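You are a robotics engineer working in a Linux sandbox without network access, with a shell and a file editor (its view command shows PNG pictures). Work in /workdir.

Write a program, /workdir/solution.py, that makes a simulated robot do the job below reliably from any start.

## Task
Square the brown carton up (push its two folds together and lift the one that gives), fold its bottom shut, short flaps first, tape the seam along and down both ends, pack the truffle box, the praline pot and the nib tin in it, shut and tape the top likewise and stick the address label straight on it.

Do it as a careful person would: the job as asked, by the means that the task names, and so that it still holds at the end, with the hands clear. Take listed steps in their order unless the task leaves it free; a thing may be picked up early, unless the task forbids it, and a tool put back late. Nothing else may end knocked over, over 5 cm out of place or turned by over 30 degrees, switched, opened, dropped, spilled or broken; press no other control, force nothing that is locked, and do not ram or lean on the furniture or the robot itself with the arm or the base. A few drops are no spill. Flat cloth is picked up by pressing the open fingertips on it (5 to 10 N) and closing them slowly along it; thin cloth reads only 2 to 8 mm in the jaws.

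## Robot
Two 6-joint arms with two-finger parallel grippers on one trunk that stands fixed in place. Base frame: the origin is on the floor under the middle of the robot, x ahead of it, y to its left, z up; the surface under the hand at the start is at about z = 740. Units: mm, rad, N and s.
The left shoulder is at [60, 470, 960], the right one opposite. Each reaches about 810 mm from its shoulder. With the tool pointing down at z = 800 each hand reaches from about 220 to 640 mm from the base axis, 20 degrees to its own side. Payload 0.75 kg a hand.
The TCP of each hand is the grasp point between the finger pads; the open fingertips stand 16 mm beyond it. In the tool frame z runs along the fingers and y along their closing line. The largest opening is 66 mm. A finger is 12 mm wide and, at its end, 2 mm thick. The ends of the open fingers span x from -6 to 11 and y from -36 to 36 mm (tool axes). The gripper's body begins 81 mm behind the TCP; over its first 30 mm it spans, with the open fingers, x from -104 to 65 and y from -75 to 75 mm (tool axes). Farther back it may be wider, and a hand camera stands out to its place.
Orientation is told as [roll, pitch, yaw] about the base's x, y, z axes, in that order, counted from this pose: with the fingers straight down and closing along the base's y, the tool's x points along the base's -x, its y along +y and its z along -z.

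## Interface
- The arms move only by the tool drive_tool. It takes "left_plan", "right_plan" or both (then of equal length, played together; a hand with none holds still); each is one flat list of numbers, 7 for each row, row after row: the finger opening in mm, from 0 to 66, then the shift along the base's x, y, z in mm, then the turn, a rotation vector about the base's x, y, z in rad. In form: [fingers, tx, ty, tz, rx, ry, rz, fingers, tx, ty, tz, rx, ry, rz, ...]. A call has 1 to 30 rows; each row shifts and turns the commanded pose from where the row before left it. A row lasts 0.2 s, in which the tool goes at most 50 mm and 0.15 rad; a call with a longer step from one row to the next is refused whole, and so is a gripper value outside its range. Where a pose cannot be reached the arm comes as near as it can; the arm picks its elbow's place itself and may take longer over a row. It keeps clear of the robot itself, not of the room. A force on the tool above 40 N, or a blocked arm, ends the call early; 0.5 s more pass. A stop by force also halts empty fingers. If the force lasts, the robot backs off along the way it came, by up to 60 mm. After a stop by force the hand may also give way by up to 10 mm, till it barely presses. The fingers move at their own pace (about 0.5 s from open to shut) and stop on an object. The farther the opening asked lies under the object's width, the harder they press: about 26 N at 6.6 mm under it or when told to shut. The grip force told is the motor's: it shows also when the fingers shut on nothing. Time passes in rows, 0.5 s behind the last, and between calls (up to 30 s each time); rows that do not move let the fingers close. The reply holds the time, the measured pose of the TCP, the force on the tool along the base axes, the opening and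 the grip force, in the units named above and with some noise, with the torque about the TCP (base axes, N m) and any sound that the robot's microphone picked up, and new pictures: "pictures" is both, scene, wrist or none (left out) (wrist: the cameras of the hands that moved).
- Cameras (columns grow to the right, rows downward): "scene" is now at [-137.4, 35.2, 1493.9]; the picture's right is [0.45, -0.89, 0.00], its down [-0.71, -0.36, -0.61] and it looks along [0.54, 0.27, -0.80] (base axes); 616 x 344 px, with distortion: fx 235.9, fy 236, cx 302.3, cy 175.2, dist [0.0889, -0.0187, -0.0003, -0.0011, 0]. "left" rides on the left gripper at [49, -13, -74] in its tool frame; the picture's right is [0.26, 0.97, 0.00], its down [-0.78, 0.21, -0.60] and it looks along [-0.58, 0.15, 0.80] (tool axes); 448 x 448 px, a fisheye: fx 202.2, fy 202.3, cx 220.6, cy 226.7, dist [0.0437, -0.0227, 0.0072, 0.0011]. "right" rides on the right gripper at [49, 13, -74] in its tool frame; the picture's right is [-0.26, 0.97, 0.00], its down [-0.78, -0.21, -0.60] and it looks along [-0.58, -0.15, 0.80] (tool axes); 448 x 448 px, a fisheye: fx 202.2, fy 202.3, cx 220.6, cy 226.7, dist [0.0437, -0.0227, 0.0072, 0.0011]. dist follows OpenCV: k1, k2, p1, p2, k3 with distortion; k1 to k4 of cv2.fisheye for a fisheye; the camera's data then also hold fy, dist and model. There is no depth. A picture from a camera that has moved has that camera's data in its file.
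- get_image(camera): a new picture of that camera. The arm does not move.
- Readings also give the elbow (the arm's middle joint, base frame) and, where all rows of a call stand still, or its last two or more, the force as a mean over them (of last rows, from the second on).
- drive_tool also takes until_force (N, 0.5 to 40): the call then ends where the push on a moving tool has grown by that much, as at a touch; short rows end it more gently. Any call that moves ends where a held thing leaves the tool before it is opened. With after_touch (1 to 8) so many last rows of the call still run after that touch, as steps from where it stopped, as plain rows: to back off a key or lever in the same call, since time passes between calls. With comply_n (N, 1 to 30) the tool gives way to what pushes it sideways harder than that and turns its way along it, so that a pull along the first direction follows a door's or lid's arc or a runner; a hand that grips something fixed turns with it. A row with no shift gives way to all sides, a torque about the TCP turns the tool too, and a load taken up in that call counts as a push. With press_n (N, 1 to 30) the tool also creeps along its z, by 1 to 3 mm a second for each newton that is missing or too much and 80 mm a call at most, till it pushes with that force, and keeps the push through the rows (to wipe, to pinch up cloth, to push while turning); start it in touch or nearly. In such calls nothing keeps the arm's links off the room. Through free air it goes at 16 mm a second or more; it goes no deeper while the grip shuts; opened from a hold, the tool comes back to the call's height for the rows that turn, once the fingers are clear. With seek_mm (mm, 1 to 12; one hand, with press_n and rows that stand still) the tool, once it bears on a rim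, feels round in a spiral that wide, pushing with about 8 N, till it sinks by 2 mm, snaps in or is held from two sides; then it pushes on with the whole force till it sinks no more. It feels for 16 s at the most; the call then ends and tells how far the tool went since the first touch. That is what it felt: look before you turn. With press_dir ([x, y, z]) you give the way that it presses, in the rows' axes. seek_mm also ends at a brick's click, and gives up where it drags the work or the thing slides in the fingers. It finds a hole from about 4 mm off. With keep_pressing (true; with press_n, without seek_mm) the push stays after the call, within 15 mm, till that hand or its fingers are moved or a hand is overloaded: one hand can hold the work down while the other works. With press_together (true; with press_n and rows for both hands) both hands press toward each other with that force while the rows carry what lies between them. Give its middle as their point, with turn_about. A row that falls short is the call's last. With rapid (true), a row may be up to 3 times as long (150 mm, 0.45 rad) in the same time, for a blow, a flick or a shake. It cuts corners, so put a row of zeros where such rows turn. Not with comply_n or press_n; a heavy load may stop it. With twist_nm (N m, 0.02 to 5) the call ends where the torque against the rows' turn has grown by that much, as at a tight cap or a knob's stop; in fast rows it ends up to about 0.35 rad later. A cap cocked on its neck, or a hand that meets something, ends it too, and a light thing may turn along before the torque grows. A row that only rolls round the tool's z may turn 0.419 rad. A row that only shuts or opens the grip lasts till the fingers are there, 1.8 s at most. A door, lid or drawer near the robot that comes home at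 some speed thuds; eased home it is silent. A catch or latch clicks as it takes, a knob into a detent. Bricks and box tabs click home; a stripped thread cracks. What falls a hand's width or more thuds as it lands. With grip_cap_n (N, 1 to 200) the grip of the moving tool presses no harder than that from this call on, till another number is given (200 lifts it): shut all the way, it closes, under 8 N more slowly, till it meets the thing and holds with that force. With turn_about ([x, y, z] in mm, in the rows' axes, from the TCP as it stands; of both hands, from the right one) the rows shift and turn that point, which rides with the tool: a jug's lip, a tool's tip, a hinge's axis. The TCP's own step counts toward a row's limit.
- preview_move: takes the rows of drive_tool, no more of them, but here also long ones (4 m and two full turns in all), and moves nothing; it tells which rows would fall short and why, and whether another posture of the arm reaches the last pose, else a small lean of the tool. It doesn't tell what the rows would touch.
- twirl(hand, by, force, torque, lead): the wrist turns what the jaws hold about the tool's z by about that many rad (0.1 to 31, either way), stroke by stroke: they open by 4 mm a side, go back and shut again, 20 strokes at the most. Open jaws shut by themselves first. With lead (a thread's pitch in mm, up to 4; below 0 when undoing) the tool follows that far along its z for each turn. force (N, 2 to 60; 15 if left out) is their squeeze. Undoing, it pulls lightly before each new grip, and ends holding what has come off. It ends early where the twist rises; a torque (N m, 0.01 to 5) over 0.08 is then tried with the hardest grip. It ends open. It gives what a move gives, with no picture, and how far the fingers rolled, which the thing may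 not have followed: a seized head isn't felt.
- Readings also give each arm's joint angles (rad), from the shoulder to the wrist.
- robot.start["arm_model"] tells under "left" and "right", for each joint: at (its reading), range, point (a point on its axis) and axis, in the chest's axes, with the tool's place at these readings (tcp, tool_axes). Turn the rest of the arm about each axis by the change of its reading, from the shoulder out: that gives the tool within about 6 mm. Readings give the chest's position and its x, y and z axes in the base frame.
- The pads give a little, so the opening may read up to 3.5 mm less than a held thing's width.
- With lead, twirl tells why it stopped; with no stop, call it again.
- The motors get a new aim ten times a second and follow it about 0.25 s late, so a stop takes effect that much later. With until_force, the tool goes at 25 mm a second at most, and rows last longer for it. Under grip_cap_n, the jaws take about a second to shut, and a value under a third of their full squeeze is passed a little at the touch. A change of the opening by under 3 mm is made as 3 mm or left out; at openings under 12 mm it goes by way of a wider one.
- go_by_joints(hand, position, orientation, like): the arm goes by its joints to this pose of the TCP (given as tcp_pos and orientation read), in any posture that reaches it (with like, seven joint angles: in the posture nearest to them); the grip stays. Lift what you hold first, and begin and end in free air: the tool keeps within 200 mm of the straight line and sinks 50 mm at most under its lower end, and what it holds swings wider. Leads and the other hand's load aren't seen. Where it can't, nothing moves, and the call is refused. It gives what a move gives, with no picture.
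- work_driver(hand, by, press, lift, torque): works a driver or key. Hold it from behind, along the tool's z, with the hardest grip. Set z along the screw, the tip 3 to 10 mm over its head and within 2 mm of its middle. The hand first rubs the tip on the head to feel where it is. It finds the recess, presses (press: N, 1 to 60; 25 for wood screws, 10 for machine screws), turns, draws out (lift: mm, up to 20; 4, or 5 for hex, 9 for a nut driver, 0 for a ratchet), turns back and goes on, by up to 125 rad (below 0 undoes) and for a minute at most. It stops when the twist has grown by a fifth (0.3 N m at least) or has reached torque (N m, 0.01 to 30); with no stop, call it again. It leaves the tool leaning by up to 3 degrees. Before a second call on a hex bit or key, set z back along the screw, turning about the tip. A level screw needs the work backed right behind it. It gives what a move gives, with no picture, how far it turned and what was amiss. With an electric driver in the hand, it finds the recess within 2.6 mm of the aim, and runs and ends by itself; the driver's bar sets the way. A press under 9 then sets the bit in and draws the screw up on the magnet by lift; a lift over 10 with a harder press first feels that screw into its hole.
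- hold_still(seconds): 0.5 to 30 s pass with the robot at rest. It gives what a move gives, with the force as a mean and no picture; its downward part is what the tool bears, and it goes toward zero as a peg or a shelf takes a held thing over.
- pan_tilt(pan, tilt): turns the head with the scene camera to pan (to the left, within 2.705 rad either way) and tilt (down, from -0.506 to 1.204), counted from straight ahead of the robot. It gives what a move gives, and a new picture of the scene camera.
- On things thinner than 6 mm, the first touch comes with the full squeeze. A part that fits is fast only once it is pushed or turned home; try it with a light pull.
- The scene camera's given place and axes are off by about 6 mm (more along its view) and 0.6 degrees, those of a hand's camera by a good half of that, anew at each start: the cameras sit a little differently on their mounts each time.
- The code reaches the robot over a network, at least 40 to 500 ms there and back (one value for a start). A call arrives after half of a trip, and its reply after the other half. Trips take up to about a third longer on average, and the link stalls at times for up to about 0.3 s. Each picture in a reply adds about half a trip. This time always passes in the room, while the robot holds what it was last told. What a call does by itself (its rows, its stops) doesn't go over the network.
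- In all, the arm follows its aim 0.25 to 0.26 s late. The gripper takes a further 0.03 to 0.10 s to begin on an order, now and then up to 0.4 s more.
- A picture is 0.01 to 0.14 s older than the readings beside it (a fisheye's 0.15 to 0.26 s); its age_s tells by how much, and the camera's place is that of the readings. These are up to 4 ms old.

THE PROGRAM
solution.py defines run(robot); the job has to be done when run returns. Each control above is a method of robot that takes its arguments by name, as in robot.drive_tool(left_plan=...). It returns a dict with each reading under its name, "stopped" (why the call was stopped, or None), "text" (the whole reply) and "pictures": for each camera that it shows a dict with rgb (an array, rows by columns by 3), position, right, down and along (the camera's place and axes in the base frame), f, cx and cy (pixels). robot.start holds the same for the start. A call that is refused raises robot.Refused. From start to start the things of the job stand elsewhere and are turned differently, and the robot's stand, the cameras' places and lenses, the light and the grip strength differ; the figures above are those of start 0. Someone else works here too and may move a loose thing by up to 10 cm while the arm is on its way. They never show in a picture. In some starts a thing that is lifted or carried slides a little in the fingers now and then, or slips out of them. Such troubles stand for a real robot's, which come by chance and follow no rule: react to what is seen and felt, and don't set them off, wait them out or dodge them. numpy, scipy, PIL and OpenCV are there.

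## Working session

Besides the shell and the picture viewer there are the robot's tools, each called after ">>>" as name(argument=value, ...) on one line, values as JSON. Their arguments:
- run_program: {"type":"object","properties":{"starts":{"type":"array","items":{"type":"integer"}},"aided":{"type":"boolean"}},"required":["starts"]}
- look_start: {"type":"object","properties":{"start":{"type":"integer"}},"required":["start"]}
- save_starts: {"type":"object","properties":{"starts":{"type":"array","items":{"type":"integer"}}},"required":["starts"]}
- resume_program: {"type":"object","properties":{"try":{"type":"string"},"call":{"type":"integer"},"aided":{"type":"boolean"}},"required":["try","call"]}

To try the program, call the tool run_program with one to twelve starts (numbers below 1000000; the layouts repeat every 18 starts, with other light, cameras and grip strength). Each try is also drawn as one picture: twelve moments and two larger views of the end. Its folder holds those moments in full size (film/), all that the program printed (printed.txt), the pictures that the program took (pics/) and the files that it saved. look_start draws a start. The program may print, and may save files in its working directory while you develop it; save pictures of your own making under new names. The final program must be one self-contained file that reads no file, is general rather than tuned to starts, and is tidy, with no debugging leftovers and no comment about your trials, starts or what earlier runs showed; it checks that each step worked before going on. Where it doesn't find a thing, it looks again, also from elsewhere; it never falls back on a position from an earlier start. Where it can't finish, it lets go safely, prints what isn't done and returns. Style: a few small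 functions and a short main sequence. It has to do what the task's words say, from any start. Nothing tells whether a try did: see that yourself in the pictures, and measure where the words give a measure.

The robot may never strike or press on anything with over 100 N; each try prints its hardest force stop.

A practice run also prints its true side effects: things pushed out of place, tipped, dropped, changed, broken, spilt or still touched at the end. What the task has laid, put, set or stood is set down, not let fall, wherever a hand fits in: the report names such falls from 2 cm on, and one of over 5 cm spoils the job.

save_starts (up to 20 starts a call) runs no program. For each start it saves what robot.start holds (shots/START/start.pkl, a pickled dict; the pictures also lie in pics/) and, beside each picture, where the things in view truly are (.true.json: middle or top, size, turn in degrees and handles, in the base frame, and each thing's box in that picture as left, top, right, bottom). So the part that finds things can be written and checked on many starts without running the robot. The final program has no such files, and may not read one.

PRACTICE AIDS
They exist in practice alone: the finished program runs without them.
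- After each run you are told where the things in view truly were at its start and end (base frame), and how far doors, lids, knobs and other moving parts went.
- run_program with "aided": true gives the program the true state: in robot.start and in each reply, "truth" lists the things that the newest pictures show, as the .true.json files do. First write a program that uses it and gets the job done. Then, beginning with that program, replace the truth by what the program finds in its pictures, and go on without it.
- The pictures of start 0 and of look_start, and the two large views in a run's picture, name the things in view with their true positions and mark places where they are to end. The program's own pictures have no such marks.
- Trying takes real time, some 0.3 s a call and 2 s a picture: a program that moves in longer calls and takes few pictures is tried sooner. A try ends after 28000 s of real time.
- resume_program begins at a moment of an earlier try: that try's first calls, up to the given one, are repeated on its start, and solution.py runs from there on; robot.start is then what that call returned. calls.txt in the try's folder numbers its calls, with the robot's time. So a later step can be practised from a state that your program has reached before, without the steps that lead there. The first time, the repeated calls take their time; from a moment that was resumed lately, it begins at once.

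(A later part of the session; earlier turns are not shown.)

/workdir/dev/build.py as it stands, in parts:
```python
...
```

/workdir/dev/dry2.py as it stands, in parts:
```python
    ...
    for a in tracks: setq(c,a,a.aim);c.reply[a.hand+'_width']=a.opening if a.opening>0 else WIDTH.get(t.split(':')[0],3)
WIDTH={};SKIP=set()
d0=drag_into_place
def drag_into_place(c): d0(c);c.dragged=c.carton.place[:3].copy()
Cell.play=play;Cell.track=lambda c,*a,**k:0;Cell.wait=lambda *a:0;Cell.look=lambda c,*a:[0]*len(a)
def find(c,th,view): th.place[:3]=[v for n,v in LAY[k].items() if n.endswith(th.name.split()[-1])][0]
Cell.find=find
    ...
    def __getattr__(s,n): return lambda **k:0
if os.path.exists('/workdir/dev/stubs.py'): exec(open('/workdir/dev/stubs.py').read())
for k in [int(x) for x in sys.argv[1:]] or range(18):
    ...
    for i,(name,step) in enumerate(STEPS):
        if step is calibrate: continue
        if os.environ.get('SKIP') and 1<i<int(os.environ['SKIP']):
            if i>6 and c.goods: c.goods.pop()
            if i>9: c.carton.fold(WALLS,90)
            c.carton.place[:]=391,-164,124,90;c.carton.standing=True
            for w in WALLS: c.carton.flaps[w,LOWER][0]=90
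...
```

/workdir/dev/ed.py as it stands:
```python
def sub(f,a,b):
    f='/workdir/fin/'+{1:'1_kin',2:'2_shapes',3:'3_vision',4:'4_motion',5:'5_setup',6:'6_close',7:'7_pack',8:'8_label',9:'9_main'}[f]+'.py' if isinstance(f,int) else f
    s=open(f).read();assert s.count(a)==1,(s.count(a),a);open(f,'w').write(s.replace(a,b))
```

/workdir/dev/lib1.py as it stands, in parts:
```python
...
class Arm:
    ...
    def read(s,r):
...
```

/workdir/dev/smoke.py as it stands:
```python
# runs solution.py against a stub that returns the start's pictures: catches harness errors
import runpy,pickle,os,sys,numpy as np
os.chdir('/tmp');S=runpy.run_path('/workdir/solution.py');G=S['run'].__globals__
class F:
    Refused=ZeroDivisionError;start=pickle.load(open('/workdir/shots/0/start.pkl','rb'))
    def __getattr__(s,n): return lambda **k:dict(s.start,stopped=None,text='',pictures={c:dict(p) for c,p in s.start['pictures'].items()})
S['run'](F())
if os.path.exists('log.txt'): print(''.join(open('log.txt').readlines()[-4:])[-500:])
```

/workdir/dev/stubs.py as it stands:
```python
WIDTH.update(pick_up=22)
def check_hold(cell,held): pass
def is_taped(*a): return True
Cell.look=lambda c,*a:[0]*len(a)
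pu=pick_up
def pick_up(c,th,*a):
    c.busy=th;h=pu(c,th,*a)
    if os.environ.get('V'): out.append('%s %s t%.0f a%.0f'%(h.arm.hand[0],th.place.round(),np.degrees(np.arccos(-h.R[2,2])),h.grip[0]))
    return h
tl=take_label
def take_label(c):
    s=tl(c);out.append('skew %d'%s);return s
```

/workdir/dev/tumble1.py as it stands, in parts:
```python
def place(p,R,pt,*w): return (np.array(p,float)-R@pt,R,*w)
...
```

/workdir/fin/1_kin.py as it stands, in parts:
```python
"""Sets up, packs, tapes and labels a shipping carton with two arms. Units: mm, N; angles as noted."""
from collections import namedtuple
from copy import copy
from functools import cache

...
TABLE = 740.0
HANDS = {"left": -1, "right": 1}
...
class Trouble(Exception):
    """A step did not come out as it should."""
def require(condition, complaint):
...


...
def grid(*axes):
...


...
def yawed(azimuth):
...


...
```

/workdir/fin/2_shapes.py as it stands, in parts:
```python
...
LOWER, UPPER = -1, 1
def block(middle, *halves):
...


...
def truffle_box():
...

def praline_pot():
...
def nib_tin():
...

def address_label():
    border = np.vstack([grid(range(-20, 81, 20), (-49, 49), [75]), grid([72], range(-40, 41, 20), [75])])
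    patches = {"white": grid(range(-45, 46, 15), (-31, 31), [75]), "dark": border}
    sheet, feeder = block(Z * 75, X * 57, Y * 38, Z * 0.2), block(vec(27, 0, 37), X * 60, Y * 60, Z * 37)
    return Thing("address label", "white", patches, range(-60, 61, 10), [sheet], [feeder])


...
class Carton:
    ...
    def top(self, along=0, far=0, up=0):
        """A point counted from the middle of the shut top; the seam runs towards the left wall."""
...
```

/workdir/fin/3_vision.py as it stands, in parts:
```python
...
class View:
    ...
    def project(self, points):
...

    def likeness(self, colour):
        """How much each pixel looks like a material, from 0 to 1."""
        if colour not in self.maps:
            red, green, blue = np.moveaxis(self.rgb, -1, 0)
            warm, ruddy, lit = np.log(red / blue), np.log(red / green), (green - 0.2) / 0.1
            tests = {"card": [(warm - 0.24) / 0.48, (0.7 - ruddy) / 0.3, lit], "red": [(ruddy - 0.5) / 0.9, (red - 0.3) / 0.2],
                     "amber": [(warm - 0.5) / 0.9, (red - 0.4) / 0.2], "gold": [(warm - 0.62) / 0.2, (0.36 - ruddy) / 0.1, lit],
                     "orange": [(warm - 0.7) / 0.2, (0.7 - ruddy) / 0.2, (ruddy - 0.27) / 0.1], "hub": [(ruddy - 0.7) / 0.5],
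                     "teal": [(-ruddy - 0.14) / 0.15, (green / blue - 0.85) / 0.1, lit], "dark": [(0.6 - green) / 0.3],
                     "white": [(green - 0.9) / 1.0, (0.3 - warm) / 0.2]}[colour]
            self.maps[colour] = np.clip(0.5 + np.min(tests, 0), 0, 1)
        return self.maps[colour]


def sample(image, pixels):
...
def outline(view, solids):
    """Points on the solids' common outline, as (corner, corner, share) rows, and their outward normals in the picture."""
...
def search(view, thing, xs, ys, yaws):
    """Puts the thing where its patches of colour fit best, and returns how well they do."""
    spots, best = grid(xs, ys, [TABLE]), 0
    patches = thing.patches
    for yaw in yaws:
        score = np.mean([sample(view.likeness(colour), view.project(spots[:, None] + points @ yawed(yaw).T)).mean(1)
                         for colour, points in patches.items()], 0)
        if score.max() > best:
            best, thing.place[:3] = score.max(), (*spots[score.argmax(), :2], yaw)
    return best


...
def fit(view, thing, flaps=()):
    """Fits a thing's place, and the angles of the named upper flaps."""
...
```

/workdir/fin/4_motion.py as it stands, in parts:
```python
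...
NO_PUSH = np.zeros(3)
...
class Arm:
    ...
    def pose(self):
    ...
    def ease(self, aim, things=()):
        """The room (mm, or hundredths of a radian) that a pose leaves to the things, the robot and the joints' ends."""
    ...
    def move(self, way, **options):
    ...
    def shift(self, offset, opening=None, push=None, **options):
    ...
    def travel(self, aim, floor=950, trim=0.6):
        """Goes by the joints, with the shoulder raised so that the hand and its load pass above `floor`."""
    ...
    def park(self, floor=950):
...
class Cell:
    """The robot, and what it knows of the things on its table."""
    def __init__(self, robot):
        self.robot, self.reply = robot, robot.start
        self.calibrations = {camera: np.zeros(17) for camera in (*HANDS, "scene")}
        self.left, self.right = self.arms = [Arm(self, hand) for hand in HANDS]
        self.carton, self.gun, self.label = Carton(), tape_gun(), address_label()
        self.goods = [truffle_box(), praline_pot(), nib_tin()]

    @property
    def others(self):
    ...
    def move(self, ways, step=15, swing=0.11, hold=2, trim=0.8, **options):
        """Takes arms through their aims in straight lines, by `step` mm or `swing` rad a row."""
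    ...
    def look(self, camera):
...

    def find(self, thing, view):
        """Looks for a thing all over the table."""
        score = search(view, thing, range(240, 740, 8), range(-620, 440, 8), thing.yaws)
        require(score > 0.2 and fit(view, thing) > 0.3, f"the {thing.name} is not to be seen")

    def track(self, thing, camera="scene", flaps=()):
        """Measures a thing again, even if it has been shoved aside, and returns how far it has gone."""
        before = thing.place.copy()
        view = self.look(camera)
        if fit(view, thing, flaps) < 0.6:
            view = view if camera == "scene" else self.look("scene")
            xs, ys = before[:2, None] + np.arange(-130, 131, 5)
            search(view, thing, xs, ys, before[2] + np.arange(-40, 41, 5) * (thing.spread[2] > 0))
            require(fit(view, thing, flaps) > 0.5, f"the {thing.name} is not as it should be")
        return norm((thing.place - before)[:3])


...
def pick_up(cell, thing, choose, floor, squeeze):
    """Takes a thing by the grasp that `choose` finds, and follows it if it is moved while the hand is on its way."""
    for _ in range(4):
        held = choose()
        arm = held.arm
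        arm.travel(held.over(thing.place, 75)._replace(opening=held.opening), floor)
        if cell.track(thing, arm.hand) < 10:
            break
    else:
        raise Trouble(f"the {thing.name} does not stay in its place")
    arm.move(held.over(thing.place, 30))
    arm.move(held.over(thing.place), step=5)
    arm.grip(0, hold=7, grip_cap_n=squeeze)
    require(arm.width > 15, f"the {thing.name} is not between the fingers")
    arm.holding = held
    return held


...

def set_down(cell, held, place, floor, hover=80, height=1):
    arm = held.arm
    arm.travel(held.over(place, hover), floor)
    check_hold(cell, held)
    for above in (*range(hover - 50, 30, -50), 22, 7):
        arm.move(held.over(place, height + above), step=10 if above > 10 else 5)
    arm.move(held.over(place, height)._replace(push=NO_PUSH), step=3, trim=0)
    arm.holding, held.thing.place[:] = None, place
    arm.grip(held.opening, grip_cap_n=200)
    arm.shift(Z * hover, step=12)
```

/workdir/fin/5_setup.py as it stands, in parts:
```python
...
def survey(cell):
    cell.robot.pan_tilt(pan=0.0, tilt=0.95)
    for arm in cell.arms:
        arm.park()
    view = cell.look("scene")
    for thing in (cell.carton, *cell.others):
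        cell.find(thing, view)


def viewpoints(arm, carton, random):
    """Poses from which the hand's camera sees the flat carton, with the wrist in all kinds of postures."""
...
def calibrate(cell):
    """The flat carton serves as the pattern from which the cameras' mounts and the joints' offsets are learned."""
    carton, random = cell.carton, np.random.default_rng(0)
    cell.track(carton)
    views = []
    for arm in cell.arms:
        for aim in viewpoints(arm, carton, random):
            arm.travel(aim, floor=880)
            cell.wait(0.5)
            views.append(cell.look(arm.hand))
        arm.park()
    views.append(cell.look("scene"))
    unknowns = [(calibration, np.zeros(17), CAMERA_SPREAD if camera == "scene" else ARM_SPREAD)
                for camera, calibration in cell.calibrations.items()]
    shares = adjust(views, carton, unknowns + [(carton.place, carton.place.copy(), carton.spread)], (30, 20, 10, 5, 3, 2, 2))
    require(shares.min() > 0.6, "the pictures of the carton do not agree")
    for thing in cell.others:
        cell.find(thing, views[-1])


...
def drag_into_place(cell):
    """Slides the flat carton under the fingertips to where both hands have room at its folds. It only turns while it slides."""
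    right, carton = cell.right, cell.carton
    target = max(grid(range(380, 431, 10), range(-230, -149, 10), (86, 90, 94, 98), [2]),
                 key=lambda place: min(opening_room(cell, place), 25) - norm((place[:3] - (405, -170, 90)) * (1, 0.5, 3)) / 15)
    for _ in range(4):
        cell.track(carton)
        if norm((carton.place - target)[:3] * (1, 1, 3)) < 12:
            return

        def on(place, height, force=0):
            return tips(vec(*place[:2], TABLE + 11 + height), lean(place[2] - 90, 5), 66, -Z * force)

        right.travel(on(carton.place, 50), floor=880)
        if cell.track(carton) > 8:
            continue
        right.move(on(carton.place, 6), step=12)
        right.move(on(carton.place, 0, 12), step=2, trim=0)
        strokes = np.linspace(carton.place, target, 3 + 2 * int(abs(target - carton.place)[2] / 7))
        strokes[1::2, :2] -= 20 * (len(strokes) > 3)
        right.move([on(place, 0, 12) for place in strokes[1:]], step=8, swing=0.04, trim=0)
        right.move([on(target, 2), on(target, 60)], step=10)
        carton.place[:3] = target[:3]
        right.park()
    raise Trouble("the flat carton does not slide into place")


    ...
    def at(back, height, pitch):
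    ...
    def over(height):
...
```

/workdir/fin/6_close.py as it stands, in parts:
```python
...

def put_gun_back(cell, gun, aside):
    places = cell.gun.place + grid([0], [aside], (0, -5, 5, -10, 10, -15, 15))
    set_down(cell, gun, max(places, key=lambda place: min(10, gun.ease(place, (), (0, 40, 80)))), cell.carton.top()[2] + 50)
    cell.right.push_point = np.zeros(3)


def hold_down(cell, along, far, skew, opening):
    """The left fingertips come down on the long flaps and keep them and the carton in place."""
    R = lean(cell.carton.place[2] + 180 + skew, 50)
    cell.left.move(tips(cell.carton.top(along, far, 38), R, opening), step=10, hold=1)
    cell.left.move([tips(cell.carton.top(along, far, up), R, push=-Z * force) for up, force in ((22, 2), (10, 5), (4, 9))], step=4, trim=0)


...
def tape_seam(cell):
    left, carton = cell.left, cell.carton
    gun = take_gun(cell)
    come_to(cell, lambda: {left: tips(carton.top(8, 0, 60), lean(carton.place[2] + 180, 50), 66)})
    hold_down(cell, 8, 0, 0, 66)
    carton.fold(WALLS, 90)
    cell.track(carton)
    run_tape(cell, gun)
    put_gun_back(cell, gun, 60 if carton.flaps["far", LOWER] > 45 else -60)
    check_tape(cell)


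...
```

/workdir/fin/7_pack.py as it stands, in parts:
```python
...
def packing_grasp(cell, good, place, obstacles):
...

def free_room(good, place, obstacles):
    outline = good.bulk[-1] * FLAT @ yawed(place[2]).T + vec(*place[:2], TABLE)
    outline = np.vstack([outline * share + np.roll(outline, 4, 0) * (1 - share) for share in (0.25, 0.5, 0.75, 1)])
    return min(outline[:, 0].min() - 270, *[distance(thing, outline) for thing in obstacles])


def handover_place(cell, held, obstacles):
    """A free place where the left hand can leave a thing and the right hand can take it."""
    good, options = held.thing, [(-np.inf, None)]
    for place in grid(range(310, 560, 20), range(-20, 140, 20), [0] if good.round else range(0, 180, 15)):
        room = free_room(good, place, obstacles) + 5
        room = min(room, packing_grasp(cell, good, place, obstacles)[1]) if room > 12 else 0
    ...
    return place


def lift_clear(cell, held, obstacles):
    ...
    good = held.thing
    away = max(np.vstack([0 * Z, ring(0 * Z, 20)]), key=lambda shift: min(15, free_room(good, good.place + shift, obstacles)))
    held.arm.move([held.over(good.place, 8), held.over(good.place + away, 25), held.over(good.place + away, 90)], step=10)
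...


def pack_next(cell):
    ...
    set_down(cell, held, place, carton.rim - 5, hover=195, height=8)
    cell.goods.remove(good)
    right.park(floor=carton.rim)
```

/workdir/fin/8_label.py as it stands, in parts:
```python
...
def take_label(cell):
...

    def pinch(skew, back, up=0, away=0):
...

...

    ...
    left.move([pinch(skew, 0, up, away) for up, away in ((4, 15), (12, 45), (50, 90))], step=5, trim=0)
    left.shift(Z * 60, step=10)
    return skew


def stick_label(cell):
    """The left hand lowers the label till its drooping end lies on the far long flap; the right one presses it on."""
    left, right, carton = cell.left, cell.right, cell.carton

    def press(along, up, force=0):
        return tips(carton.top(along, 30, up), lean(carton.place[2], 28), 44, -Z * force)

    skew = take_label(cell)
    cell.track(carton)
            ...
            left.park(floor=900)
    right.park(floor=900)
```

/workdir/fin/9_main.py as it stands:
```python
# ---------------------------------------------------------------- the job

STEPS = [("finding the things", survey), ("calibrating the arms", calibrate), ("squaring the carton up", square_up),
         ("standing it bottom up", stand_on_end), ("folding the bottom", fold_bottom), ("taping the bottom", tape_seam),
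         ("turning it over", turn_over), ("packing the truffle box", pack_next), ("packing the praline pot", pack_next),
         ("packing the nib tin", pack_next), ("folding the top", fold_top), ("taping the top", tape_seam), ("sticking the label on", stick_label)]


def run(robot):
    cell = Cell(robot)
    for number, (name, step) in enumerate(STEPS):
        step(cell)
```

View /tmp/m.png

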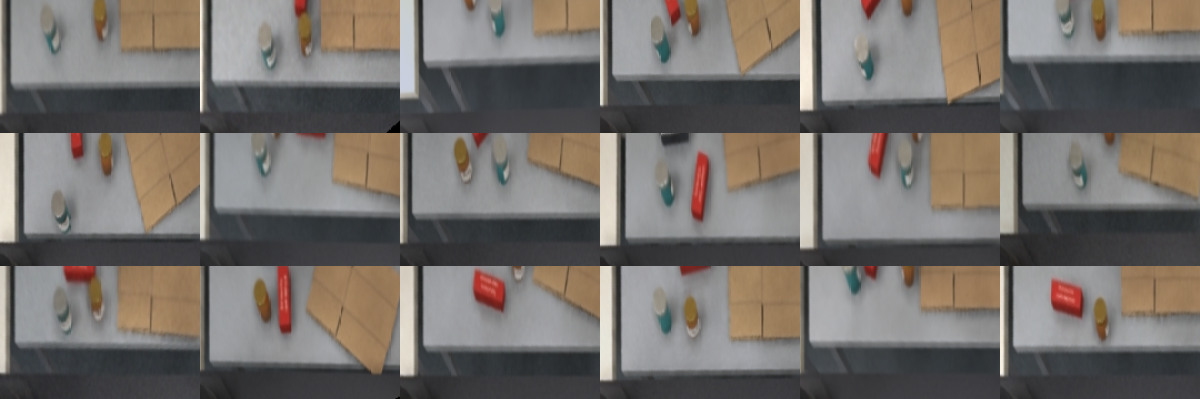

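```bash
cd /workdir && python3 - <<'E'
exec(open('/workdir/dev/ed.py').read())
sub(1,"from collections import namedtuple\n","from collections import namedtuple\nfrom contextlib import suppress\n")
# label at any height
sub(2,'''def address_label():
    border = np.vstack([grid(range(-20, 81, 20), (-49, 49), [75]), grid([72], range(-40, 41, 20), [75])])
    patches = {"white": grid(range(-45, 46, 15), (-31, 31), [75]), "dark": border}
    sheet, feeder = block(Z * 75, X * 57,''','''def address_label(height=75):
    border = np.vstack([grid(range(-20, 81, 20), (-49, 49), [height]), grid([72], range(-40, 41, 20), [height])])
    patches = {"white": grid(range(-45, 46, 15), (-31, 31), [height]), "dark": border}
    sheet, feeder = block(Z * height, X * 57,''')
sub(3,'''    def likeness(self, colour):''','''    def table_edge(self):
        """The x at which the table's top begins."""
        xs = np.arange(180, 400, 2.5)
        brightness = np.median(sample(self.rgb[..., 1], self.project(grid(xs, range(-60, 240, 5), [TABLE]))).reshape(len(xs), -1), 1)
        return xs[np.argmax(brightness[4:] - brightness[:-4]) + 2]

    def shows(self, colour, points):
        """How much the points look like a material, on average."""
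        return sample(self.likeness(colour), self.project(points)).mean(-1)

    def likeness(self, colour):''')
sub(3,'''        score = np.mean([sample(view.likeness(colour), view.project(spots[:, None] + points @ yawed(yaw).T)).mean(1)
                         for colour, points in patches.items()], 0)
''','''        score = np.mean([view.shows(colour, spots[:, None] + points @ yawed(yaw).T) for colour, points in patches.items()], 0)
''')
sub(4,'''        self.goods = [truffle_box(), praline_pot(), nib_tin()]
''','''        self.goods = [truffle_box(), praline_pot(), nib_tin()]
        self.edge, self.gun_aside, self.random = None, 0, np.random.default_rng(0)
''')
sub(4,'''    def find(self, thing, view):
        """Looks for a thing all over the table."""
        score = search(view, thing, range(240, 740, 8), range(-620, 440, 8), thing.yaws)
        require(score > 0.2 and fit(view, thing) > 0.3, f"the {thing.name} is not to be seen")
''','''    def find(self, thing, flaps=(), least=0.3):
        """Looks for a thing all over the table, from the head and then from each hand."""
        before = thing.place.copy()
        for camera in ("scene", *HANDS):
            view = self.look(camera)
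            if search(view, thing, range(240, 740, 8), range(-620, 440, 8), thing.yaws) > 0.2 and fit(view, thing, flaps) > least:
                return
            thing.place[:] = before
        raise Trouble(f"the {thing.name} is not to be seen as it should be")
''')
sub(4,'''            require(fit(view, thing, flaps) > 0.5, f"the {thing.name} is not as it should be")
''','''            if fit(view, thing, flaps) < 0.5:
                thing.place[:] = before
                self.find(thing, flaps, 0.5)
''')
sub(4,'''    arm = held.arm
    arm.travel(held.over(place, hover), floor)
    check_hold(cell, held)
''','''    arm = held.arm
    arm.travel(held.over(place, hover), floor)
    if checked:
        check_hold(cell, held)
''')
sub(4,"def set_down(cell, held, place, floor, hover=80, height=1):","def set_down(cell, held, place, floor, hover=80, height=1, checked=True):")
sub(4,'''    arm.holding, held.thing.place[:] = None, place
''','''    require(arm.width > 15, f"the {held.thing.name} has slipped out")
    arm.holding, arm.push_point, held.thing.place[:] = None, 0 * Z, place
''')
sub(5,'''    view = cell.look("scene")
    for thing in (cell.carton, *cell.others):
        cell.find(thing, view)
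''','''    cell.find(cell.carton)
''')
sub(5,'''    carton, random = cell.carton, np.random.default_rng(0)
    cell.track(carton)
    views = []
    for arm in cell.arms:
        for aim in viewpoints(arm, carton, random):''','''    carton, views = cell.carton, []
    for calibration in cell.calibrations.values():
        calibration[:] = 0
    cell.track(carton)
    for arm in cell.arms:
        for aim in viewpoints(arm, carton, cell.random):''')
sub(5,'''    for thing in cell.others:
        cell.find(thing, views[-1])
''','''    cell.edge = views[-1].table_edge()
    for thing in cell.others:
        cell.find(thing)
''')
sub(6,'''def put_gun_back(cell, gun, aside):
    places = cell.gun.place + grid([0], [aside], (0, -5, 5, -10, 10, -15, 15))
    set_down(cell, gun, max(places, key=lambda place: min(10, gun.ease(place, (), (0, 40, 80)))), cell.carton.top()[2] + 50)
    cell.right.push_point = np.zeros(3)
''','''def put_gun_back(cell, gun, aside):
    """Lays the gun down `aside` mm to the left of its own place."""
    places = cell.gun.place + grid([0], [aside - cell.gun_aside], (0, -5, 5, -10, 10, -15, 15))
    set_down(cell, gun, max(places, key=lambda place: min(10, gun.ease(place, (), (0, 40, 80)))), cell.carton.top()[2] + 50)
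    cell.gun_aside = aside
''')
sub(6,'''put_gun_back(cell, gun, 60 if carton.flaps["far", LOWER] > 45 else -60)''','''put_gun_back(cell, gun, 0 if carton.flaps["far", LOWER] > 45 else -60)''')
sub(7,'''def free_room(good, place, obstacles):''','''def free_room(cell, good, place, obstacles):''')
sub(7,"min(outline[:, 0].min() - 270,","min(outline[:, 0].min() - cell.edge + 15,")
sub(7,"room = free_room(good, place, obstacles) + 5","room = free_room(cell, good, place, obstacles) + 5")
sub(7,"min(15, free_room(good, good.place + shift, obstacles))","min(15, free_room(cell, good, good.place + shift, obstacles))")
sub(7,'''    cell.goods.remove(good)
''','''    cell.goods.remove(good)
    cell.look("right")
''')
sub(8,'''    for _ in range(4):
        skew = max(sorted(range(-45, 31, 5), key=abs), key=room)
        left.travel(pinch(skew, 50, 25), floor=880)
        if cell.track(label, "left") < 8:
            break
''','''    cell.track(label)
    skew = max(sorted(range(-45, 31, 5), key=abs), key=room)
    left.travel(pinch(skew, 50, 25), floor=880)
    require(cell.track(label, "left") < 15, "the label has moved")
''')
sub(8,'''    left.shift(Z * 60, step=10)
    return skew
''','''    left.shift(Z * 60, step=10)
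    require(cell.look("scene").shows("white", label.at(label.patches["white"])) < 0.5, "the label is still on its feeder")
    return skew


def check_label(cell):
    carton, stuck = cell.carton, address_label(100)
    cell.track(carton)
    stuck.place[:] = *carton.top(0, 30)[:2], carton.place[2]
    require(fit(cell.look("scene"), stuck) > 0.5, "the label does not lie flat on the carton")
    require(abs(stuck.place[2] - carton.place[2]) < 6, "the label is not straight")
''')
sub(8,'''    right.park(floor=900)
''','''    right.park(floor=900)
    check_label(cell)
''')
open('/workdir/fin/9_main.py','w').write('''# ---------------------------------------------------------------- the job

STEPS = [("finding the carton", survey), ("calibrating the arms", calibrate), ("squaring the carton up", square_up),
         ("standing it bottom up", stand_on_end), ("folding the bottom", fold_bottom), ("taping the bottom", tape_seam),
         ("turning it over", turn_over), ("packing the truffle box", pack_next), ("packing the praline pot", pack_next),
         ("packing the nib tin", pack_next), ("folding the top", fold_top), ("taping the top", tape_seam),
         ("sticking the label on", stick_label)]


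def stand_back(cell):
    """Puts back what is held, lets go and takes the hands out of the way."""
    for arm in cell.arms[::-1]:
        with suppress(Trouble, cell.robot.Refused):
            if isinstance(arm.holding, Held) and arm.width > 15:
                set_down(cell, arm.holding, arm.holding.thing.place, cell.carton.rim, checked=False)
            arm.holding, arm.push_point = None, 0 * Z
            arm.move(arm.pose._replace(opening=min(66, arm.width + 30), push=NO_PUSH), trim=0, grip_cap_n=200)
            arm.park(floor=cell.carton.rim)


def attempt(cell, name, step):
    for _ in range(4):
        try:
            step(cell)
            return True
        except (Trouble, cell.robot.Refused) as trouble:
            print(f"Trouble with {name}: {trouble}.")
            stand_back(cell)
    return False


def run(robot):
    cell = Cell(robot)
    for number, (name, step) in enumerate(STEPS):
        if not attempt(cell, name, step):
            print("Not done: " + ", ".join(name for name, _ in STEPS[number:]) + ".")
            return
''')
sub('/workdir/dev/dry2.py',"def find(c,th,view): th","def find(c,th,*a): th")
sub('/workdir/dev/dry2.py',"        if step is calibrate: continue\n","        if step is calibrate:\n            c.edge=EDGE[k]+float(os.environ.get('E',5))\n            for th in c.others: c.find(th)\n            continue\n")
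sub('/workdir/dev/dry2.py',"WIDTH={};","EDGE=[269,271,321,286,234,329,241,281,274,231,229,294,281,239,274,234,284,274]\nWIDTH={};")
sub('/workdir/dev/stubs.py',"Cell.look=lambda c,*a:[0]*len(a)\n","class NoView:\n    def shows(s,*a): return 0\nCell.look=lambda c,*a:NoView()\ndef check_label(c): pass\nWIDTH.update(set_down=22)\n")
sub('/workdir/dev/stubs.py',"def check_hold","def hp(cell,held,obstacles,f=handover_place):\n    p=f(cell,held,obstacles);out.append('H%s r%.0f'%(p.astype(int),packing_grasp(cell,held.thing,p,obstacles)[1]));return p\nif os.environ.get('H'): handover_place=hp\ndef check_hold")
E
H=1 SKIP=7 L=9 M=3 python3 dev/dry2.py 2 5 11 3 | cut -c1-700
```

```text
2 H[450  40 240] r13 H[370  80  30] r28 H[370  80   0] r26 
5 H[430  40  30] r9 H[370  80   0] r26 H[370  80 120] r26 
11 H[330  80  90] r23 H[350  80  30] r29 H[350  80   0] r30 
3 H[330  80 270] r23 H[350  80   0] r30 H[350  80   0] r30 
```

```bash
cd /workdir && python3 - <<'E'
exec(open('/workdir/dev/ed.py').read())
s=open('/workdir/fin/6_close.py').read()
a=s.index('def put_gun_back');b=s.index('def hold_down');open('/workdir/fin/6_close.py','w').write(s[:a]+s[b:])
sub(6,'''    put_gun_back(cell, gun, 0 if carton.flaps["far", LOWER] > 45 else -60)
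''','''    aside = 0 if carton.flaps["far", LOWER] > 45 else -60  # out of the way till the carton has been turned over
    put_back(cell, gun, carton.top()[2] + 50, aside - cell.gun_aside)
    cell.gun_aside = aside
''')
sub(4,'''    arm.shift(Z * hover, step=12)
''','''    arm.shift(Z * hover, step=12)


def put_back(cell, held, floor, aside=0, checked=True):
    places = held.thing.place + grid([0], [aside], (0, -5, 5, -10, 10, -15, 15))
    set_down(cell, held, max(places, key=lambda place: min(10, held.ease(place, (), (0, 40, 80)))), floor, checked=checked)
''')
sub(9,"set_down(cell, arm.holding, arm.holding.thing.place, cell.carton.rim, checked=False)","put_back(cell, arm.holding, cell.carton.rim, checked=False)")
E
for o in 1 2; do OFF=$o M=1 python3 dev/dry2.py 0 3 4 5 9 12 15 | sed 's/[LR]jump=[-0-9]*([a-z_:0-9]*) //g' | cut -c1-300 & done; wait
```

```text
0 skew 5 
3 skew -15 
4 Rq5=-1(set_down:226) skew -45 Lcarton=1(take_label:30) 
5 skew -20 
9 skew 0 
12 skew 10 
15 skew 5 
0 skew 0 
3 skew -15 
4 skew -45 Lcarton=1(take_label:30) 
5 skew -20 
9 skew 10 
12 skew 10 
15 skew 10 
```

```bash
cd /workdir
python3 dev/build.py 0 12 && python3 dev/smoke.py | tail -3; cat > dev/sum.sh <<'E'
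#!/bin/bash
# sum.sh run : troubles, moved things, tape legs and label per start
for d in /workdir/runs/$1*; do echo "-- $(basename $d) $(grep -c . $d/log.txt) $(tail -1 $d/log.txt)"; grep -E "^Trouble|^Not done|abort" $d/printed.txt | cut -c1-130
awk '/^== step/{s=$3} /fit .* err/{x=$0; sub(/.*err \[ */,"",x); split(x,a,/[] ]+/); if (a[1]*a[1]+a[2]*a[2]>225) {sub(/^ */,""); print "  off s" s, $0}} />> /&&!/rip|snap/{print "  s" s, substr($0,1,110)} /held/&&!/roller/{q=$2; gsub(/[][]/,"",q); if (q<60) print "  s" s, $0}' $d/log.txt | cut -c1-120
grep "   tape [lr]" $d/log.txt | awk '{gsub(/[][]/,"",$3); n=split($3,a,","); k=0; for(i=1;i<=n;i++){if(a[i]>20)k=i; else break}; printf " %s%d", substr($2,1,1), k*5} END{print ""}'; grep "fit s address label" $d/log.txt | tail -1; done
E
chmod +x dev/sum.sh; dev/sum.sh 076
```

```text
213 travel<park L[297,175,1094] e[-23,-255,34] F[1,0,0] w66.0 
== end call 213 cpu 13

-- 076_start2 294 == end call 294 cpu 15
abort
  s7    >> heard: thud
  off s7 294 fit s truffle box [330,60,255] q 0 err [ 141. -183.  -43.] z17
  off s7 294 fit s truffle box [365,-70,215] q 0 err [ 176. -313.  -83.] z17
 l35 r40
  64 fit s address label [612,265,-30] q 86 err [-4.   1.8  1.6] z815
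-- 076_start3 387 == end call 381 cpu 18
abort
  off s0 4 fit s tape gun [636,-480,0] q 92 err [18.1 -1.2 -0.1] z769
  s4    >> stopped in row 4 (right hand): the held thing left the tool; the commanded pose is now the measured one
  s4    >> stopped in row 4 (right hand): the held thing left the tool; the commanded pose is now the measured one
  s7       held [100] slip [0,0,0,-2,0,0] vs truth [-3,4,-2] tilt 0
  s7       held [100] slip [0,0,0,4,0,-2] vs truth [-2,9,0] tilt 0
  s7       held [100] slip [0,-1,-1,4,1,-2] vs truth [4,7,0] tilt 2
  s9       held [102] slip [0,0,0,-2,0,0] vs truth [-3,3,0] tilt 1
  off s9 380 fit r nib tin [328,104,0] q 13 err [-60.1 -23.2   0. ] z776
 l60 r55
  66 fit s address label [639,175,30] q 100 err [-1.7  5.6  0.8] z815
-- 076_start6 584 == end call 581 cpu 21
  s4    >> stopped in row 4 (right hand): the held thing left the tool; the commanded pose is now the measured one
  s7       held [103] slip [0,-1,0,-1,1,0] vs truth [-5,0,-2] tilt 0
  s7       held [102] slip [0,1,0,-1,2,-2] vs truth [-5,3,-1] tilt 0
  s7       held [100] slip [0,0,0,-2,-1,0] vs truth [-5,4,0] tilt 0
  s7       held [100] slip [0,0,0,-2,-1,0] vs truth [-2,4,0] tilt 2
  s9       held [50] slip [0,-4,1,2,0,-14] vs truth [-7,2,11] tilt 0
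  s9       held [136] slip [1,-2,2,-1,-2,-6] vs truth [-4,2,1] tilt 3
  s10    >> stopped in row 4 (right hand): the held thing left the tool; the commanded pose is now the measured one
 l40 r60 l40 r65
  548 fit s address label [564,58,23] q 91 err [-5.2  1.5 -0. ] z815
```

```bash
cd /workdir && sed -i 's/if (q<60)/if (q+0<60)/; s/!\/rip|snap\//!\/rip|snap|row 4 .right hand.: the held\//' dev/sum.sh
```

```text
(no output)
```

>>> run_program(starts=[4,5,7,9,15], aided=true)

```text
start 4: the program ran to its end; ended at 1602 s after 754 calls; force stops 0; side effects: none; picture: runs/077_start4/film.png
truly, at the start (base frame, mm): brown carton middle [368.0, -149.0, 742.0], turned -78.0 degrees; truffle box middle [473.0, 243.0, 757.0], turned -52.0 degrees; brown carton inside top [327.0, -158.0, 818.0], turned -78.0 degrees; praline pot middle [446.0, 106.0, 773.0], turned 103.0 degrees; nib tin middle [310.0, 284.0, 776.0], turned -172.0 degrees; address label middle [591.0, 36.0, 815.0], turned -64.0 degrees; brown carton left bottom flap middle [280.0, -132.0, 748.0], turned to 0.0 degrees (shut 90.0, open 0.0); brown carton left wall middle [361.0, -115.0, 748.0], turned to 2.0 degrees (shut 90.0, open 0.0); brown carton front bottom flap middle [284.0, -167.0, 742.0], turned to 0.0 degrees (shut 90.0, open 0.0); brown carton left top flap middle [441.0, -97.0, 748.0], turned to 0.0 degrees (shut 90.0, open 0.0); brown carton back bottom flap middle [316.0, -314.0, 751.0], turned to 0.0 degrees (shut 90.0, open 0.0); brown carton back wall middle [400.0, -296.0, 751.0], turned to 178.0 degrees (shut 90.0, open 0.0); brown carton front top flap middle [453.0, -131.0, 742.0], turned to 0.0 degrees (shut 90.0, open 0.0); label feeder middle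 [615.0, 47.0, 777.0], turned -64.0 degrees; brown carton back top flap middle [484.0, -277.0, 751.0], turned to 0.0 degrees (shut 90.0, open 0.0)
truly, at the end (base frame, mm): brown carton middle [453.0, -123.0, 790.0], turned -56.0 degrees; address label middle [409.0, -147.0, 840.0], turned -146.0 degrees; brown carton right top flap middle [430.0, -229.0, 834.0], turned to 89.9 degrees (shut 90.0, open 0.0); brown carton back top flap middle [359.0, -191.0, 838.0], turned to 90.1 degrees (shut 90.0, open 0.0); brown carton right wall middle [452.0, -261.0, 790.0], turned to 88.3 degrees (shut 90.0, open 0.0); brown carton back wall middle [327.0, -212.0, 790.0], turned to 91.7 degrees (shut 90.0, open 0.0); red tape gun middle [502.0, -446.0, 769.0], turned 17.0 degrees; brown carton front top flap middle [421.0, -144.0, 838.0], turned to 90.2 degrees (shut 90.0, open 0.0); brown carton left top flap middle [350.0, -106.0, 834.0], turned to 89.9 degrees (shut 90.0, open 0.0)
truly, parts that move: brown carton left bottom flap turns from 90 (shut) to 0 (open) degrees: 0 at the start, 0 to 147.1 on the way, 89.7 at the end; brown carton left wall turns from 90 (shut) to 0 (open) degrees: 2 at the start, 2 to 135 on the way, 88.3 at the end; brown carton front bottom flap turns from 90 (shut) to 0 (open) degrees: 0 at the start, 0 to 90.3 on the way, 90 at the end; brown carton left top flap turns from 90 (shut) to 0 (open) degrees: 0 at the start, 0 to 99.9 on the way, 89.9 at the end; brown carton back bottom flap turns from 90 (shut) to 0 (open) degrees: 0 at the start, 0 to 90.3 on the way, 90 at the end; brown carton back wall turns from 90 (shut) to 0 (open) degrees: 178 at the start, 45 to 178 on the way, 91.7 at the end; brown carton front top flap turns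 from 90 (shut) to 0 (open) degrees: 0 at the start, -0.1 to 90.3 on the way, 90.2 at the end; brown carton back top flap turns from 90 (shut) to 0 (open) degrees: 0 at the start, -0.5 to 90.4 on the way, 90.1 at the end
Trouble with taping the bottom: the tape does not cover the seam.
Trouble with taping the top: the tape gun has left its path.

start 5: the program ran to its end; ended at 731 s after 310 calls; force stops 0; side effects: none; picture: runs/077_start5/film.png
truly, at the start (base frame, mm): brown carton middle [507.0, -53.0, 742.0], turned -90.0 degrees; truffle box middle [505.0, 219.0, 757.0], turned 112.0 degrees; brown carton inside top [465.0, -53.0, 818.0], turned -90.0 degrees; praline pot middle [396.0, 134.0, 773.0], turned 70.0 degrees; nib tin middle [405.0, 275.0, 776.0], turned -57.0 degrees; address label middle [680.0, 173.0, 815.0], turned -54.0 degrees; brown carton left bottom flap middle [425.0, -18.0, 748.0], turned to 0.0 degrees (shut 90.0, open 0.0); brown carton front bottom flap middle [421.0, -54.0, 742.0], turned to 0.0 degrees (shut 90.0, open 0.0); brown carton back bottom flap middle [422.0, -203.0, 751.0], turned to 0.0 degrees (shut 90.0, open 0.0); brown carton left wall middle [507.0, -18.0, 748.0], turned to 2.0 degrees (shut 90.0, open 0.0); brown carton back wall middle [508.0, -203.0, 751.0], turned to 178.0 degrees (shut 90.0, open 0.0); label feeder middle [701.0, 188.0, 777.0], turned -54.0 degrees; brown carton left top flap middle [589.0, -17.0, 748.0], turned to 0.0 degrees (shut 90.0, open 0.0); brown carton front top flap middle [594.0, -52.0, 742.0], turned to 0.0 degrees (shut 90.0, open 0.0); brown carton back top flap middle [594.0, -202.0, 751.0], turned to 0.0 degrees (shut 90.0, open 0.0)
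truly, at the end (base frame, mm): brown carton middle [350.0, -200.0, 864.0], turned -51.0 degrees; truffle box middle [505.0, 219.0, 757.0], turned 112.0 degrees; brown carton inside top [410.0, -152.0, 906.0], turned -51.0 degrees; praline pot middle [396.0, 134.0, 773.0], turned 70.0 degrees; nib tin middle [405.0, 275.0, 776.0], turned -57.0 degrees; address label middle [680.0, 173.0, 815.0], turned -54.0 degrees; brown carton front bottom flap middle [380.0, -176.0, 912.0], turned to 90.2 degrees (shut 90.0, open 0.0); brown carton right bottom flap middle [458.0, -210.0, 908.0], turned to 90.0 degrees (shut 90.0, open 0.0); brown carton right wall middle [482.0, -240.0, 864.0], turned to 88.2 degrees (shut 90.0, open 0.0); brown carton back bottom flap middle [442.0, -131.0, 912.0], turned to 90.3 degrees (shut 90.0, open 0.0); brown carton front top flap middle [351.0, -199.0, 778.0], turned to 1.2 degrees (shut 90.0, open 0.0); brown carton left bottom flap middle [364.0, -97.0, 908.0], turned to 90.0 degrees (shut 90.0, open 0.0); brown carton right top flap middle [481.0, -240.0, 782.0], turned to -0.0 degrees (shut 90.0, open 0.0); brown carton back wall middle [472.0, -107.0, 864.0], turned to 91.8 degrees (shut 90.0, open 0.0); brown carton left wall middle [341.0, -66.0, 864.0], turned to 88.2 degrees (shut 90.0, open 0.0)
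truly, parts that move: brown carton left bottom flap turns from 90 (shut) to 0 (open) degrees: 0 at the start, 0 to 147.1 on the way, 90 at the end; brown carton front bottom flap turns from 90 (shut) to 0 (open) degrees: 0 at the start, 0 to 90.3 on the way, 90.2 at the end; brown carton back bottom flap turns from 90 (shut) to 0 (open) degrees: 0 at the start, 0 to 90.3 on the way, 90.3 at the end; brown carton left wall turns from 90 (shut) to 0 (open) degrees: 2 at the start, 2 to 135 on the way, 88.2 at the end; brown carton back wall turns from 90 (shut) to 0 (open) degrees: 178 at the start, 45 to 178 on the way, 91.8 at the end; brown carton left top flap turns from 90 (shut) to 0 (open) degrees: 0 at the start, 0 to 0 on the way, -0 at the end; brown carton front top flap turns from 90 (shut) to 0 (open) degrees: 0 at the start, 0 to 4.1 on the way, 1.2 at the end; brown carton back top flap turns from 90 (shut) to 0 (open) degrees: 0 at the start, -0.6 to 1.1 on the way, 0.3 at the end
Trouble with taping the bottom: the tape gun has left its path.
Trouble with turning it over: the right arm cannot reach its aim.
Trouble with turning it over: the right arm cannot reach its aim.
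Trouble with turning it over: the right arm cannot reach its aim.
Trouble with turning it over: the right arm cannot reach its aim.
Not done: turning it over, packing the truffle box, packing the praline pot, packing the nib tin, folding the top, taping the top, sticking the label on.

start 7: the program ran to its end; ended at 757 s after 287 calls; force stops 0; side effects: none; picture: runs/077_start7/film.png
truly, at the start (base frame, mm): brown carton middle [462.0, -105.0, 742.0], turned -96.0 degrees; truffle box middle [474.0, 111.0, 757.0], turned -94.0 degrees; brown carton inside top [421.0, -101.0, 818.0], turned -96.0 degrees; praline pot middle [470.0, 268.0, 773.0], turned -172.0 degrees; nib tin middle [387.0, 317.0, 776.0], turned 5.0 degrees; address label middle [638.0, 195.0, 815.0], turned -106.0 degrees; brown carton front bottom flap middle [377.0, -96.0, 742.0], turned to 0.0 degrees (shut 90.0, open 0.0); brown carton left bottom flap middle [384.0, -61.0, 748.0], turned to 0.0 degrees (shut 90.0, open 0.0); brown carton back bottom flap middle [360.0, -245.0, 751.0], turned to 0.0 degrees (shut 90.0, open 0.0); brown carton left wall middle [466.0, -70.0, 748.0], turned to 2.0 degrees (shut 90.0, open 0.0); brown carton back wall middle [446.0, -254.0, 751.0], turned to 178.0 degrees (shut 90.0, open 0.0); brown carton left top flap middle [548.0, -80.0, 748.0], turned to 0.0 degrees (shut 90.0, open 0.0); brown carton front top flap middle [548.0, -115.0, 742.0], turned to 0.0 degrees (shut 90.0, open 0.0); label feeder middle [663.0, 188.0, 777.0], turned -106.0 degrees; brown carton back top flap middle [532.0, -264.0, 751.0], turned to 0.0 degrees (shut 90.0, open 0.0)
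truly, at the end (base frame, mm): brown carton middle [353.0, -190.0, 864.0], turned -53.0 degrees; truffle box middle [474.0, 115.0, 757.0], turned -93.0 degrees; brown carton inside top [413.0, -144.0, 906.0], turned -53.0 degrees; praline pot middle [470.0, 268.0, 773.0], turned -172.0 degrees; nib tin middle [387.0, 317.0, 776.0], turned 5.0 degrees; address label middle [638.0, 195.0, 815.0], turned -106.0 degrees; brown carton right wall middle [484.0, -235.0, 864.0], turned to 87.5 degrees (shut 90.0, open 0.0); brown carton right top flap middle [483.0, -235.0, 782.0], turned to 0.0 degrees (shut 90.0, open 0.0); brown carton right bottom flap middle [461.0, -204.0, 908.0], turned to 90.0 degrees (shut 90.0, open 0.0); brown carton back bottom flap middle [448.0, -125.0, 912.0], turned to 90.3 degrees (shut 90.0, open 0.0); brown carton back wall middle [478.0, -102.0, 864.0], turned to 92.5 degrees (shut 90.0, open 0.0); brown carton front bottom flap middle [383.0, -167.0, 912.0], turned to 90.2 degrees (shut 90.0, open 0.0); brown carton back top flap middle [478.0, -102.0, 778.0], turned to 0.8 degrees (shut 90.0, open 0.0); brown carton front top flap middle [353.0, -190.0, 778.0], turned to 1.3 degrees (shut 90.0, open 0.0); brown carton left bottom flap middle [369.0, -89.0, 908.0], turned to 90.0 degrees (shut 90.0, open 0.0); red tape gun middle [494.0, -551.0, 769.0], turned 25.0 degrees
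truly, parts that move: brown carton front bottom flap turns from 90 (shut) to 0 (open) degrees: 0 at the start, 0 to 90.3 on the way, 90.2 at the end; brown carton left bottom flap turns from 90 (shut) to 0 (open) degrees: 0 at the start, 0 to 147.1 on the way, 90 at the end; brown carton back bottom flap turns from 90 (shut) to 0 (open) degrees: 0 at the start, 0 to 90.3 on the way, 90.3 at the end; brown carton left wall turns from 90 (shut) to 0 (open) degrees: 2 at the start, 2 to 135 on the way, 87.5 at the end; brown carton back wall turns from 90 (shut) to 0 (open) degrees: 178 at the start, 45 to 178 on the way, 92.5 at the end; brown carton left top flap turns from 90 (shut) to 0 (open) degrees: 0 at the start, 0 to 0 on the way, 0 at the end; brown carton front top flap turns from 90 (shut) to 0 (open) degrees: 0 at the start, -0.2 to 3.4 on the way, 1.3 at the end; brown carton back top flap turns from 90 (shut) to 0 (open) degrees: 0 at the start, -0.1 to 1.6 on the way, 0.8 at the end
Trouble with turning it over: the right arm cannot reach its aim.
Trouble with turning it over: the right arm cannot reach its aim.
Trouble with turning it over: the right arm cannot reach its aim.
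Trouble with turning it over: the right arm cannot reach its aim.
Not done: turning it over, packing the truffle box, packing the praline pot, packing the nib tin, folding the top, taping the top, sticking the label on.

start 9: the program ran to its end; ended at 1567 s after 685 calls; force stops 0; side effects: none; picture: runs/077_start9/film.png
truly, at the start (base frame, mm): truffle box middle [342.0, 144.0, 757.0], turned -13.0 degrees; brown carton inside top [438.0, -73.0, 818.0], turned -82.0 degrees; praline pot middle [603.0, 88.0, 773.0], turned 32.0 degrees; nib tin middle [338.0, 292.0, 776.0], turned 52.0 degrees; address label middle [477.0, 260.0, 815.0], turned -86.0 degrees; brown carton left bottom flap middle [393.0, -44.0, 748.0], turned to 0.0 degrees (shut 90.0, open 0.0); brown carton front bottom flap middle [394.0, -79.0, 742.0], turned to 0.0 degrees (shut 90.0, open 0.0); brown carton back bottom flap middle [414.0, -228.0, 751.0], turned to 0.0 degrees (shut 90.0, open 0.0); brown carton left wall middle [475.0, -33.0, 748.0], turned to 2.0 degrees (shut 90.0, open 0.0); brown carton back wall middle [500.0, -216.0, 751.0], turned to 178.0 degrees (shut 90.0, open 0.0); brown carton left top flap middle [557.0, -22.0, 748.0], turned to 0.0 degrees (shut 90.0, open 0.0); brown carton front top flap middle [565.0, -56.0, 742.0], turned to 0.0 degrees (shut 90.0, open 0.0); brown carton back top flap middle [585.0, -205.0, 751.0], turned to 0.0 degrees (shut 90.0, open 0.0); label feeder middle [503.0, 262.0, 777.0], turned -86.0 degrees
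truly, at the end (base frame, mm): brown carton middle [459.0, -116.0, 790.0], turned -57.0 degrees; address label middle [425.0, -143.0, 840.0], turned -148.0 degrees; brown carton right top flap middle [434.0, -222.0, 834.0], turned to 89.9 degrees (shut 90.0, open 0.0); brown carton back top flap middle [365.0, -183.0, 838.0], turned to 90.2 degrees (shut 90.0, open 0.0); red tape gun middle [446.0, -514.0, 769.0], turned -5.0 degrees; brown carton right wall middle [456.0, -254.0, 790.0], turned to 87.7 degrees (shut 90.0, open 0.0); brown carton back wall middle [333.0, -203.0, 790.0], turned to 92.3 degrees (shut 90.0, open 0.0); brown carton front top flap middle [427.0, -136.0, 838.0], turned to 90.2 degrees (shut 90.0, open 0.0); label feeder middle [503.0, 262.0, 777.0], turned -86.0 degrees; brown carton left top flap middle [357.0, -97.0, 834.0], turned to 89.9 degrees (shut 90.0, open 0.0)
truly, parts that move: brown carton left bottom flap turns from 90 (shut) to 0 (open) degrees: 0 at the start, 0 to 146.4 on the way, 89.7 at the end; brown carton front bottom flap turns from 90 (shut) to 0 (open) degrees: 0 at the start, 0 to 90.3 on the way, 90 at the end; brown carton back bottom flap turns from 90 (shut) to 0 (open) degrees: 0 at the start, -1.1 to 90.3 on the way, 90 at the end; brown carton left wall turns from 90 (shut) to 0 (open) degrees: 2 at the start, 2 to 135 on the way, 87.6 at the end; brown carton back wall turns from 90 (shut) to 0 (open) degrees: 178 at the start, 45 to 178 on the way, 92.3 at the end; brown carton left top flap turns from 90 (shut) to 0 (open) degrees: 0 at the start, 0 to 99.9 on the way, 89.9 at the end; brown carton front top flap turns from 90 (shut) to 0 (open) degrees: 0 at the start, -0.1 to 90.3 on the way, 90.2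 at the end; brown carton back top flap turns from 90 (shut) to 0 (open) degrees: 0 at the start, -0.1 to 90.3 on the way, 90.2 at the end
Trouble with squaring the carton up: the flat carton does not slide into place.
Trouble with squaring the carton up: the flat carton does not slide into place.
Trouble with squaring the carton up: the flat carton does not slide into place.

start 15: the program ran to its end; ended at 856 s after 371 calls; force stops 0; side effects: none; picture: runs/077_start15/film.png
truly, at the start (base frame, mm): brown carton middle [430.0, -105.0, 742.0], turned -90.0 degrees; truffle box middle [485.0, 156.0, 757.0], turned 97.0 degrees; brown carton inside top [388.0, -105.0, 818.0], turned -90.0 degrees; praline pot middle [336.0, 164.0, 773.0], turned -71.0 degrees; nib tin middle [350.0, 289.0, 776.0], turned 134.0 degrees; address label middle [565.0, 150.0, 815.0], turned -90.0 degrees; brown carton left bottom flap middle [348.0, -70.0, 748.0], turned to 0.0 degrees (shut 90.0, open 0.0); brown carton front bottom flap middle [344.0, -105.0, 742.0], turned to 0.0 degrees (shut 90.0, open 0.0); brown carton left wall middle [430.0, -70.0, 748.0], turned to 2.0 degrees (shut 90.0, open 0.0); brown carton back bottom flap middle [344.0, -255.0, 751.0], turned to 0.0 degrees (shut 90.0, open 0.0); label feeder middle [591.0, 150.0, 777.0], turned -90.0 degrees; brown carton left top flap middle [512.0, -70.0, 748.0], turned to 0.0 degrees (shut 90.0, open 0.0); brown carton back wall middle [430.0, -255.0, 751.0], turned to 178.0 degrees (shut 90.0, open 0.0); brown carton front top flap middle [516.0, -105.0, 742.0], turned to 0.0 degrees (shut 90.0, open 0.0); brown carton back top flap middle [516.0, -255.0, 751.0], turned to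 0.0 degrees (shut 90.0, open 0.0)
truly, at the end (base frame, mm): brown carton middle [355.0, -187.0, 864.0], turned -54.0 degrees; truffle box middle [485.0, 156.0, 757.0], turned 97.0 degrees; brown carton inside top [417.0, -142.0, 906.0], turned -54.0 degrees; praline pot middle [336.0, 164.0, 773.0], turned -71.0 degrees; nib tin middle [350.0, 289.0, 776.0], turned 134.0 degrees; address label middle [565.0, 150.0, 815.0], turned -90.0 degrees; brown carton right bottom flap middle [462.0, -202.0, 908.0], turned to 89.9 degrees (shut 90.0, open 0.0); brown carton front bottom flap middle [386.0, -165.0, 912.0], turned to 90.2 degrees (shut 90.0, open 0.0); brown carton right wall middle [484.0, -233.0, 864.0], turned to 88.7 degrees (shut 90.0, open 0.0); red tape gun middle [458.0, -576.0, 769.0], turned 6.0 degrees; brown carton back bottom flap middle [450.0, -121.0, 912.0], turned to 90.2 degrees (shut 90.0, open 0.0); brown carton front top flap middle [355.0, -187.0, 778.0], turned to 0.1 degrees (shut 90.0, open 0.0); brown carton right top flap middle [484.0, -233.0, 782.0], turned to 0.0 degrees (shut 90.0, open 0.0); brown carton left bottom flap middle [374.0, -84.0, 908.0], turned to 89.9 degrees (shut 90.0, open 0.0); brown carton back wall middle [481.0, -99.0, 864.0], turned to 91.3 degrees (shut 90.0, open 0.0); brown carton left wall middle [352.0, -53.0, 864.0], turned to 88.7 degrees (shut 90.0, open 0.0)
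truly, parts that move: brown carton left bottom flap turns from 90 (shut) to 0 (open) degrees: 0 at the start, 0 to 158.2 on the way, 89.9 at the end; brown carton front bottom flap turns from 90 (shut) to 0 (open) degrees: 0 at the start, 0 to 90.3 on the way, 90.2 at the end; brown carton left wall turns from 90 (shut) to 0 (open) degrees: 2 at the start, 2 to 135 on the way, 88.7 at the end; brown carton back bottom flap turns from 90 (shut) to 0 (open) degrees: 0 at the start, -0.1 to 90.3 on the way, 90.2 at the end; brown carton left top flap turns from 90 (shut) to 0 (open) degrees: 0 at the start, 0 to 0 on the way, -0 at the end; brown carton back wall turns from 90 (shut) to 0 (open) degrees: 178 at the start, 45 to 178 on the way, 91.3 at the end; brown carton front top flap turns from 90 (shut) to 0 (open) degrees: 0 at the start, 0 to 3.9 on the way, 0.1 at the end; brown carton back top flap turns from 90 (shut) to 0 (open) degrees: 0 at the start, -1.7 to 2.2 on the way, 2 at the end
Trouble with taping the bottom: the tape gun has left its path.
Trouble with turning it over: the right arm cannot reach its aim.
Trouble with turning it over: the right arm cannot reach its aim.
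Trouble with turning it over: the right arm cannot reach its aim.
Trouble with turning it over: the right arm cannot reach its aim.
Not done: turning it over, packing the truffle box, packing the praline pot, packing the nib tin, folding the top, taping the top, sticking the label on.
```

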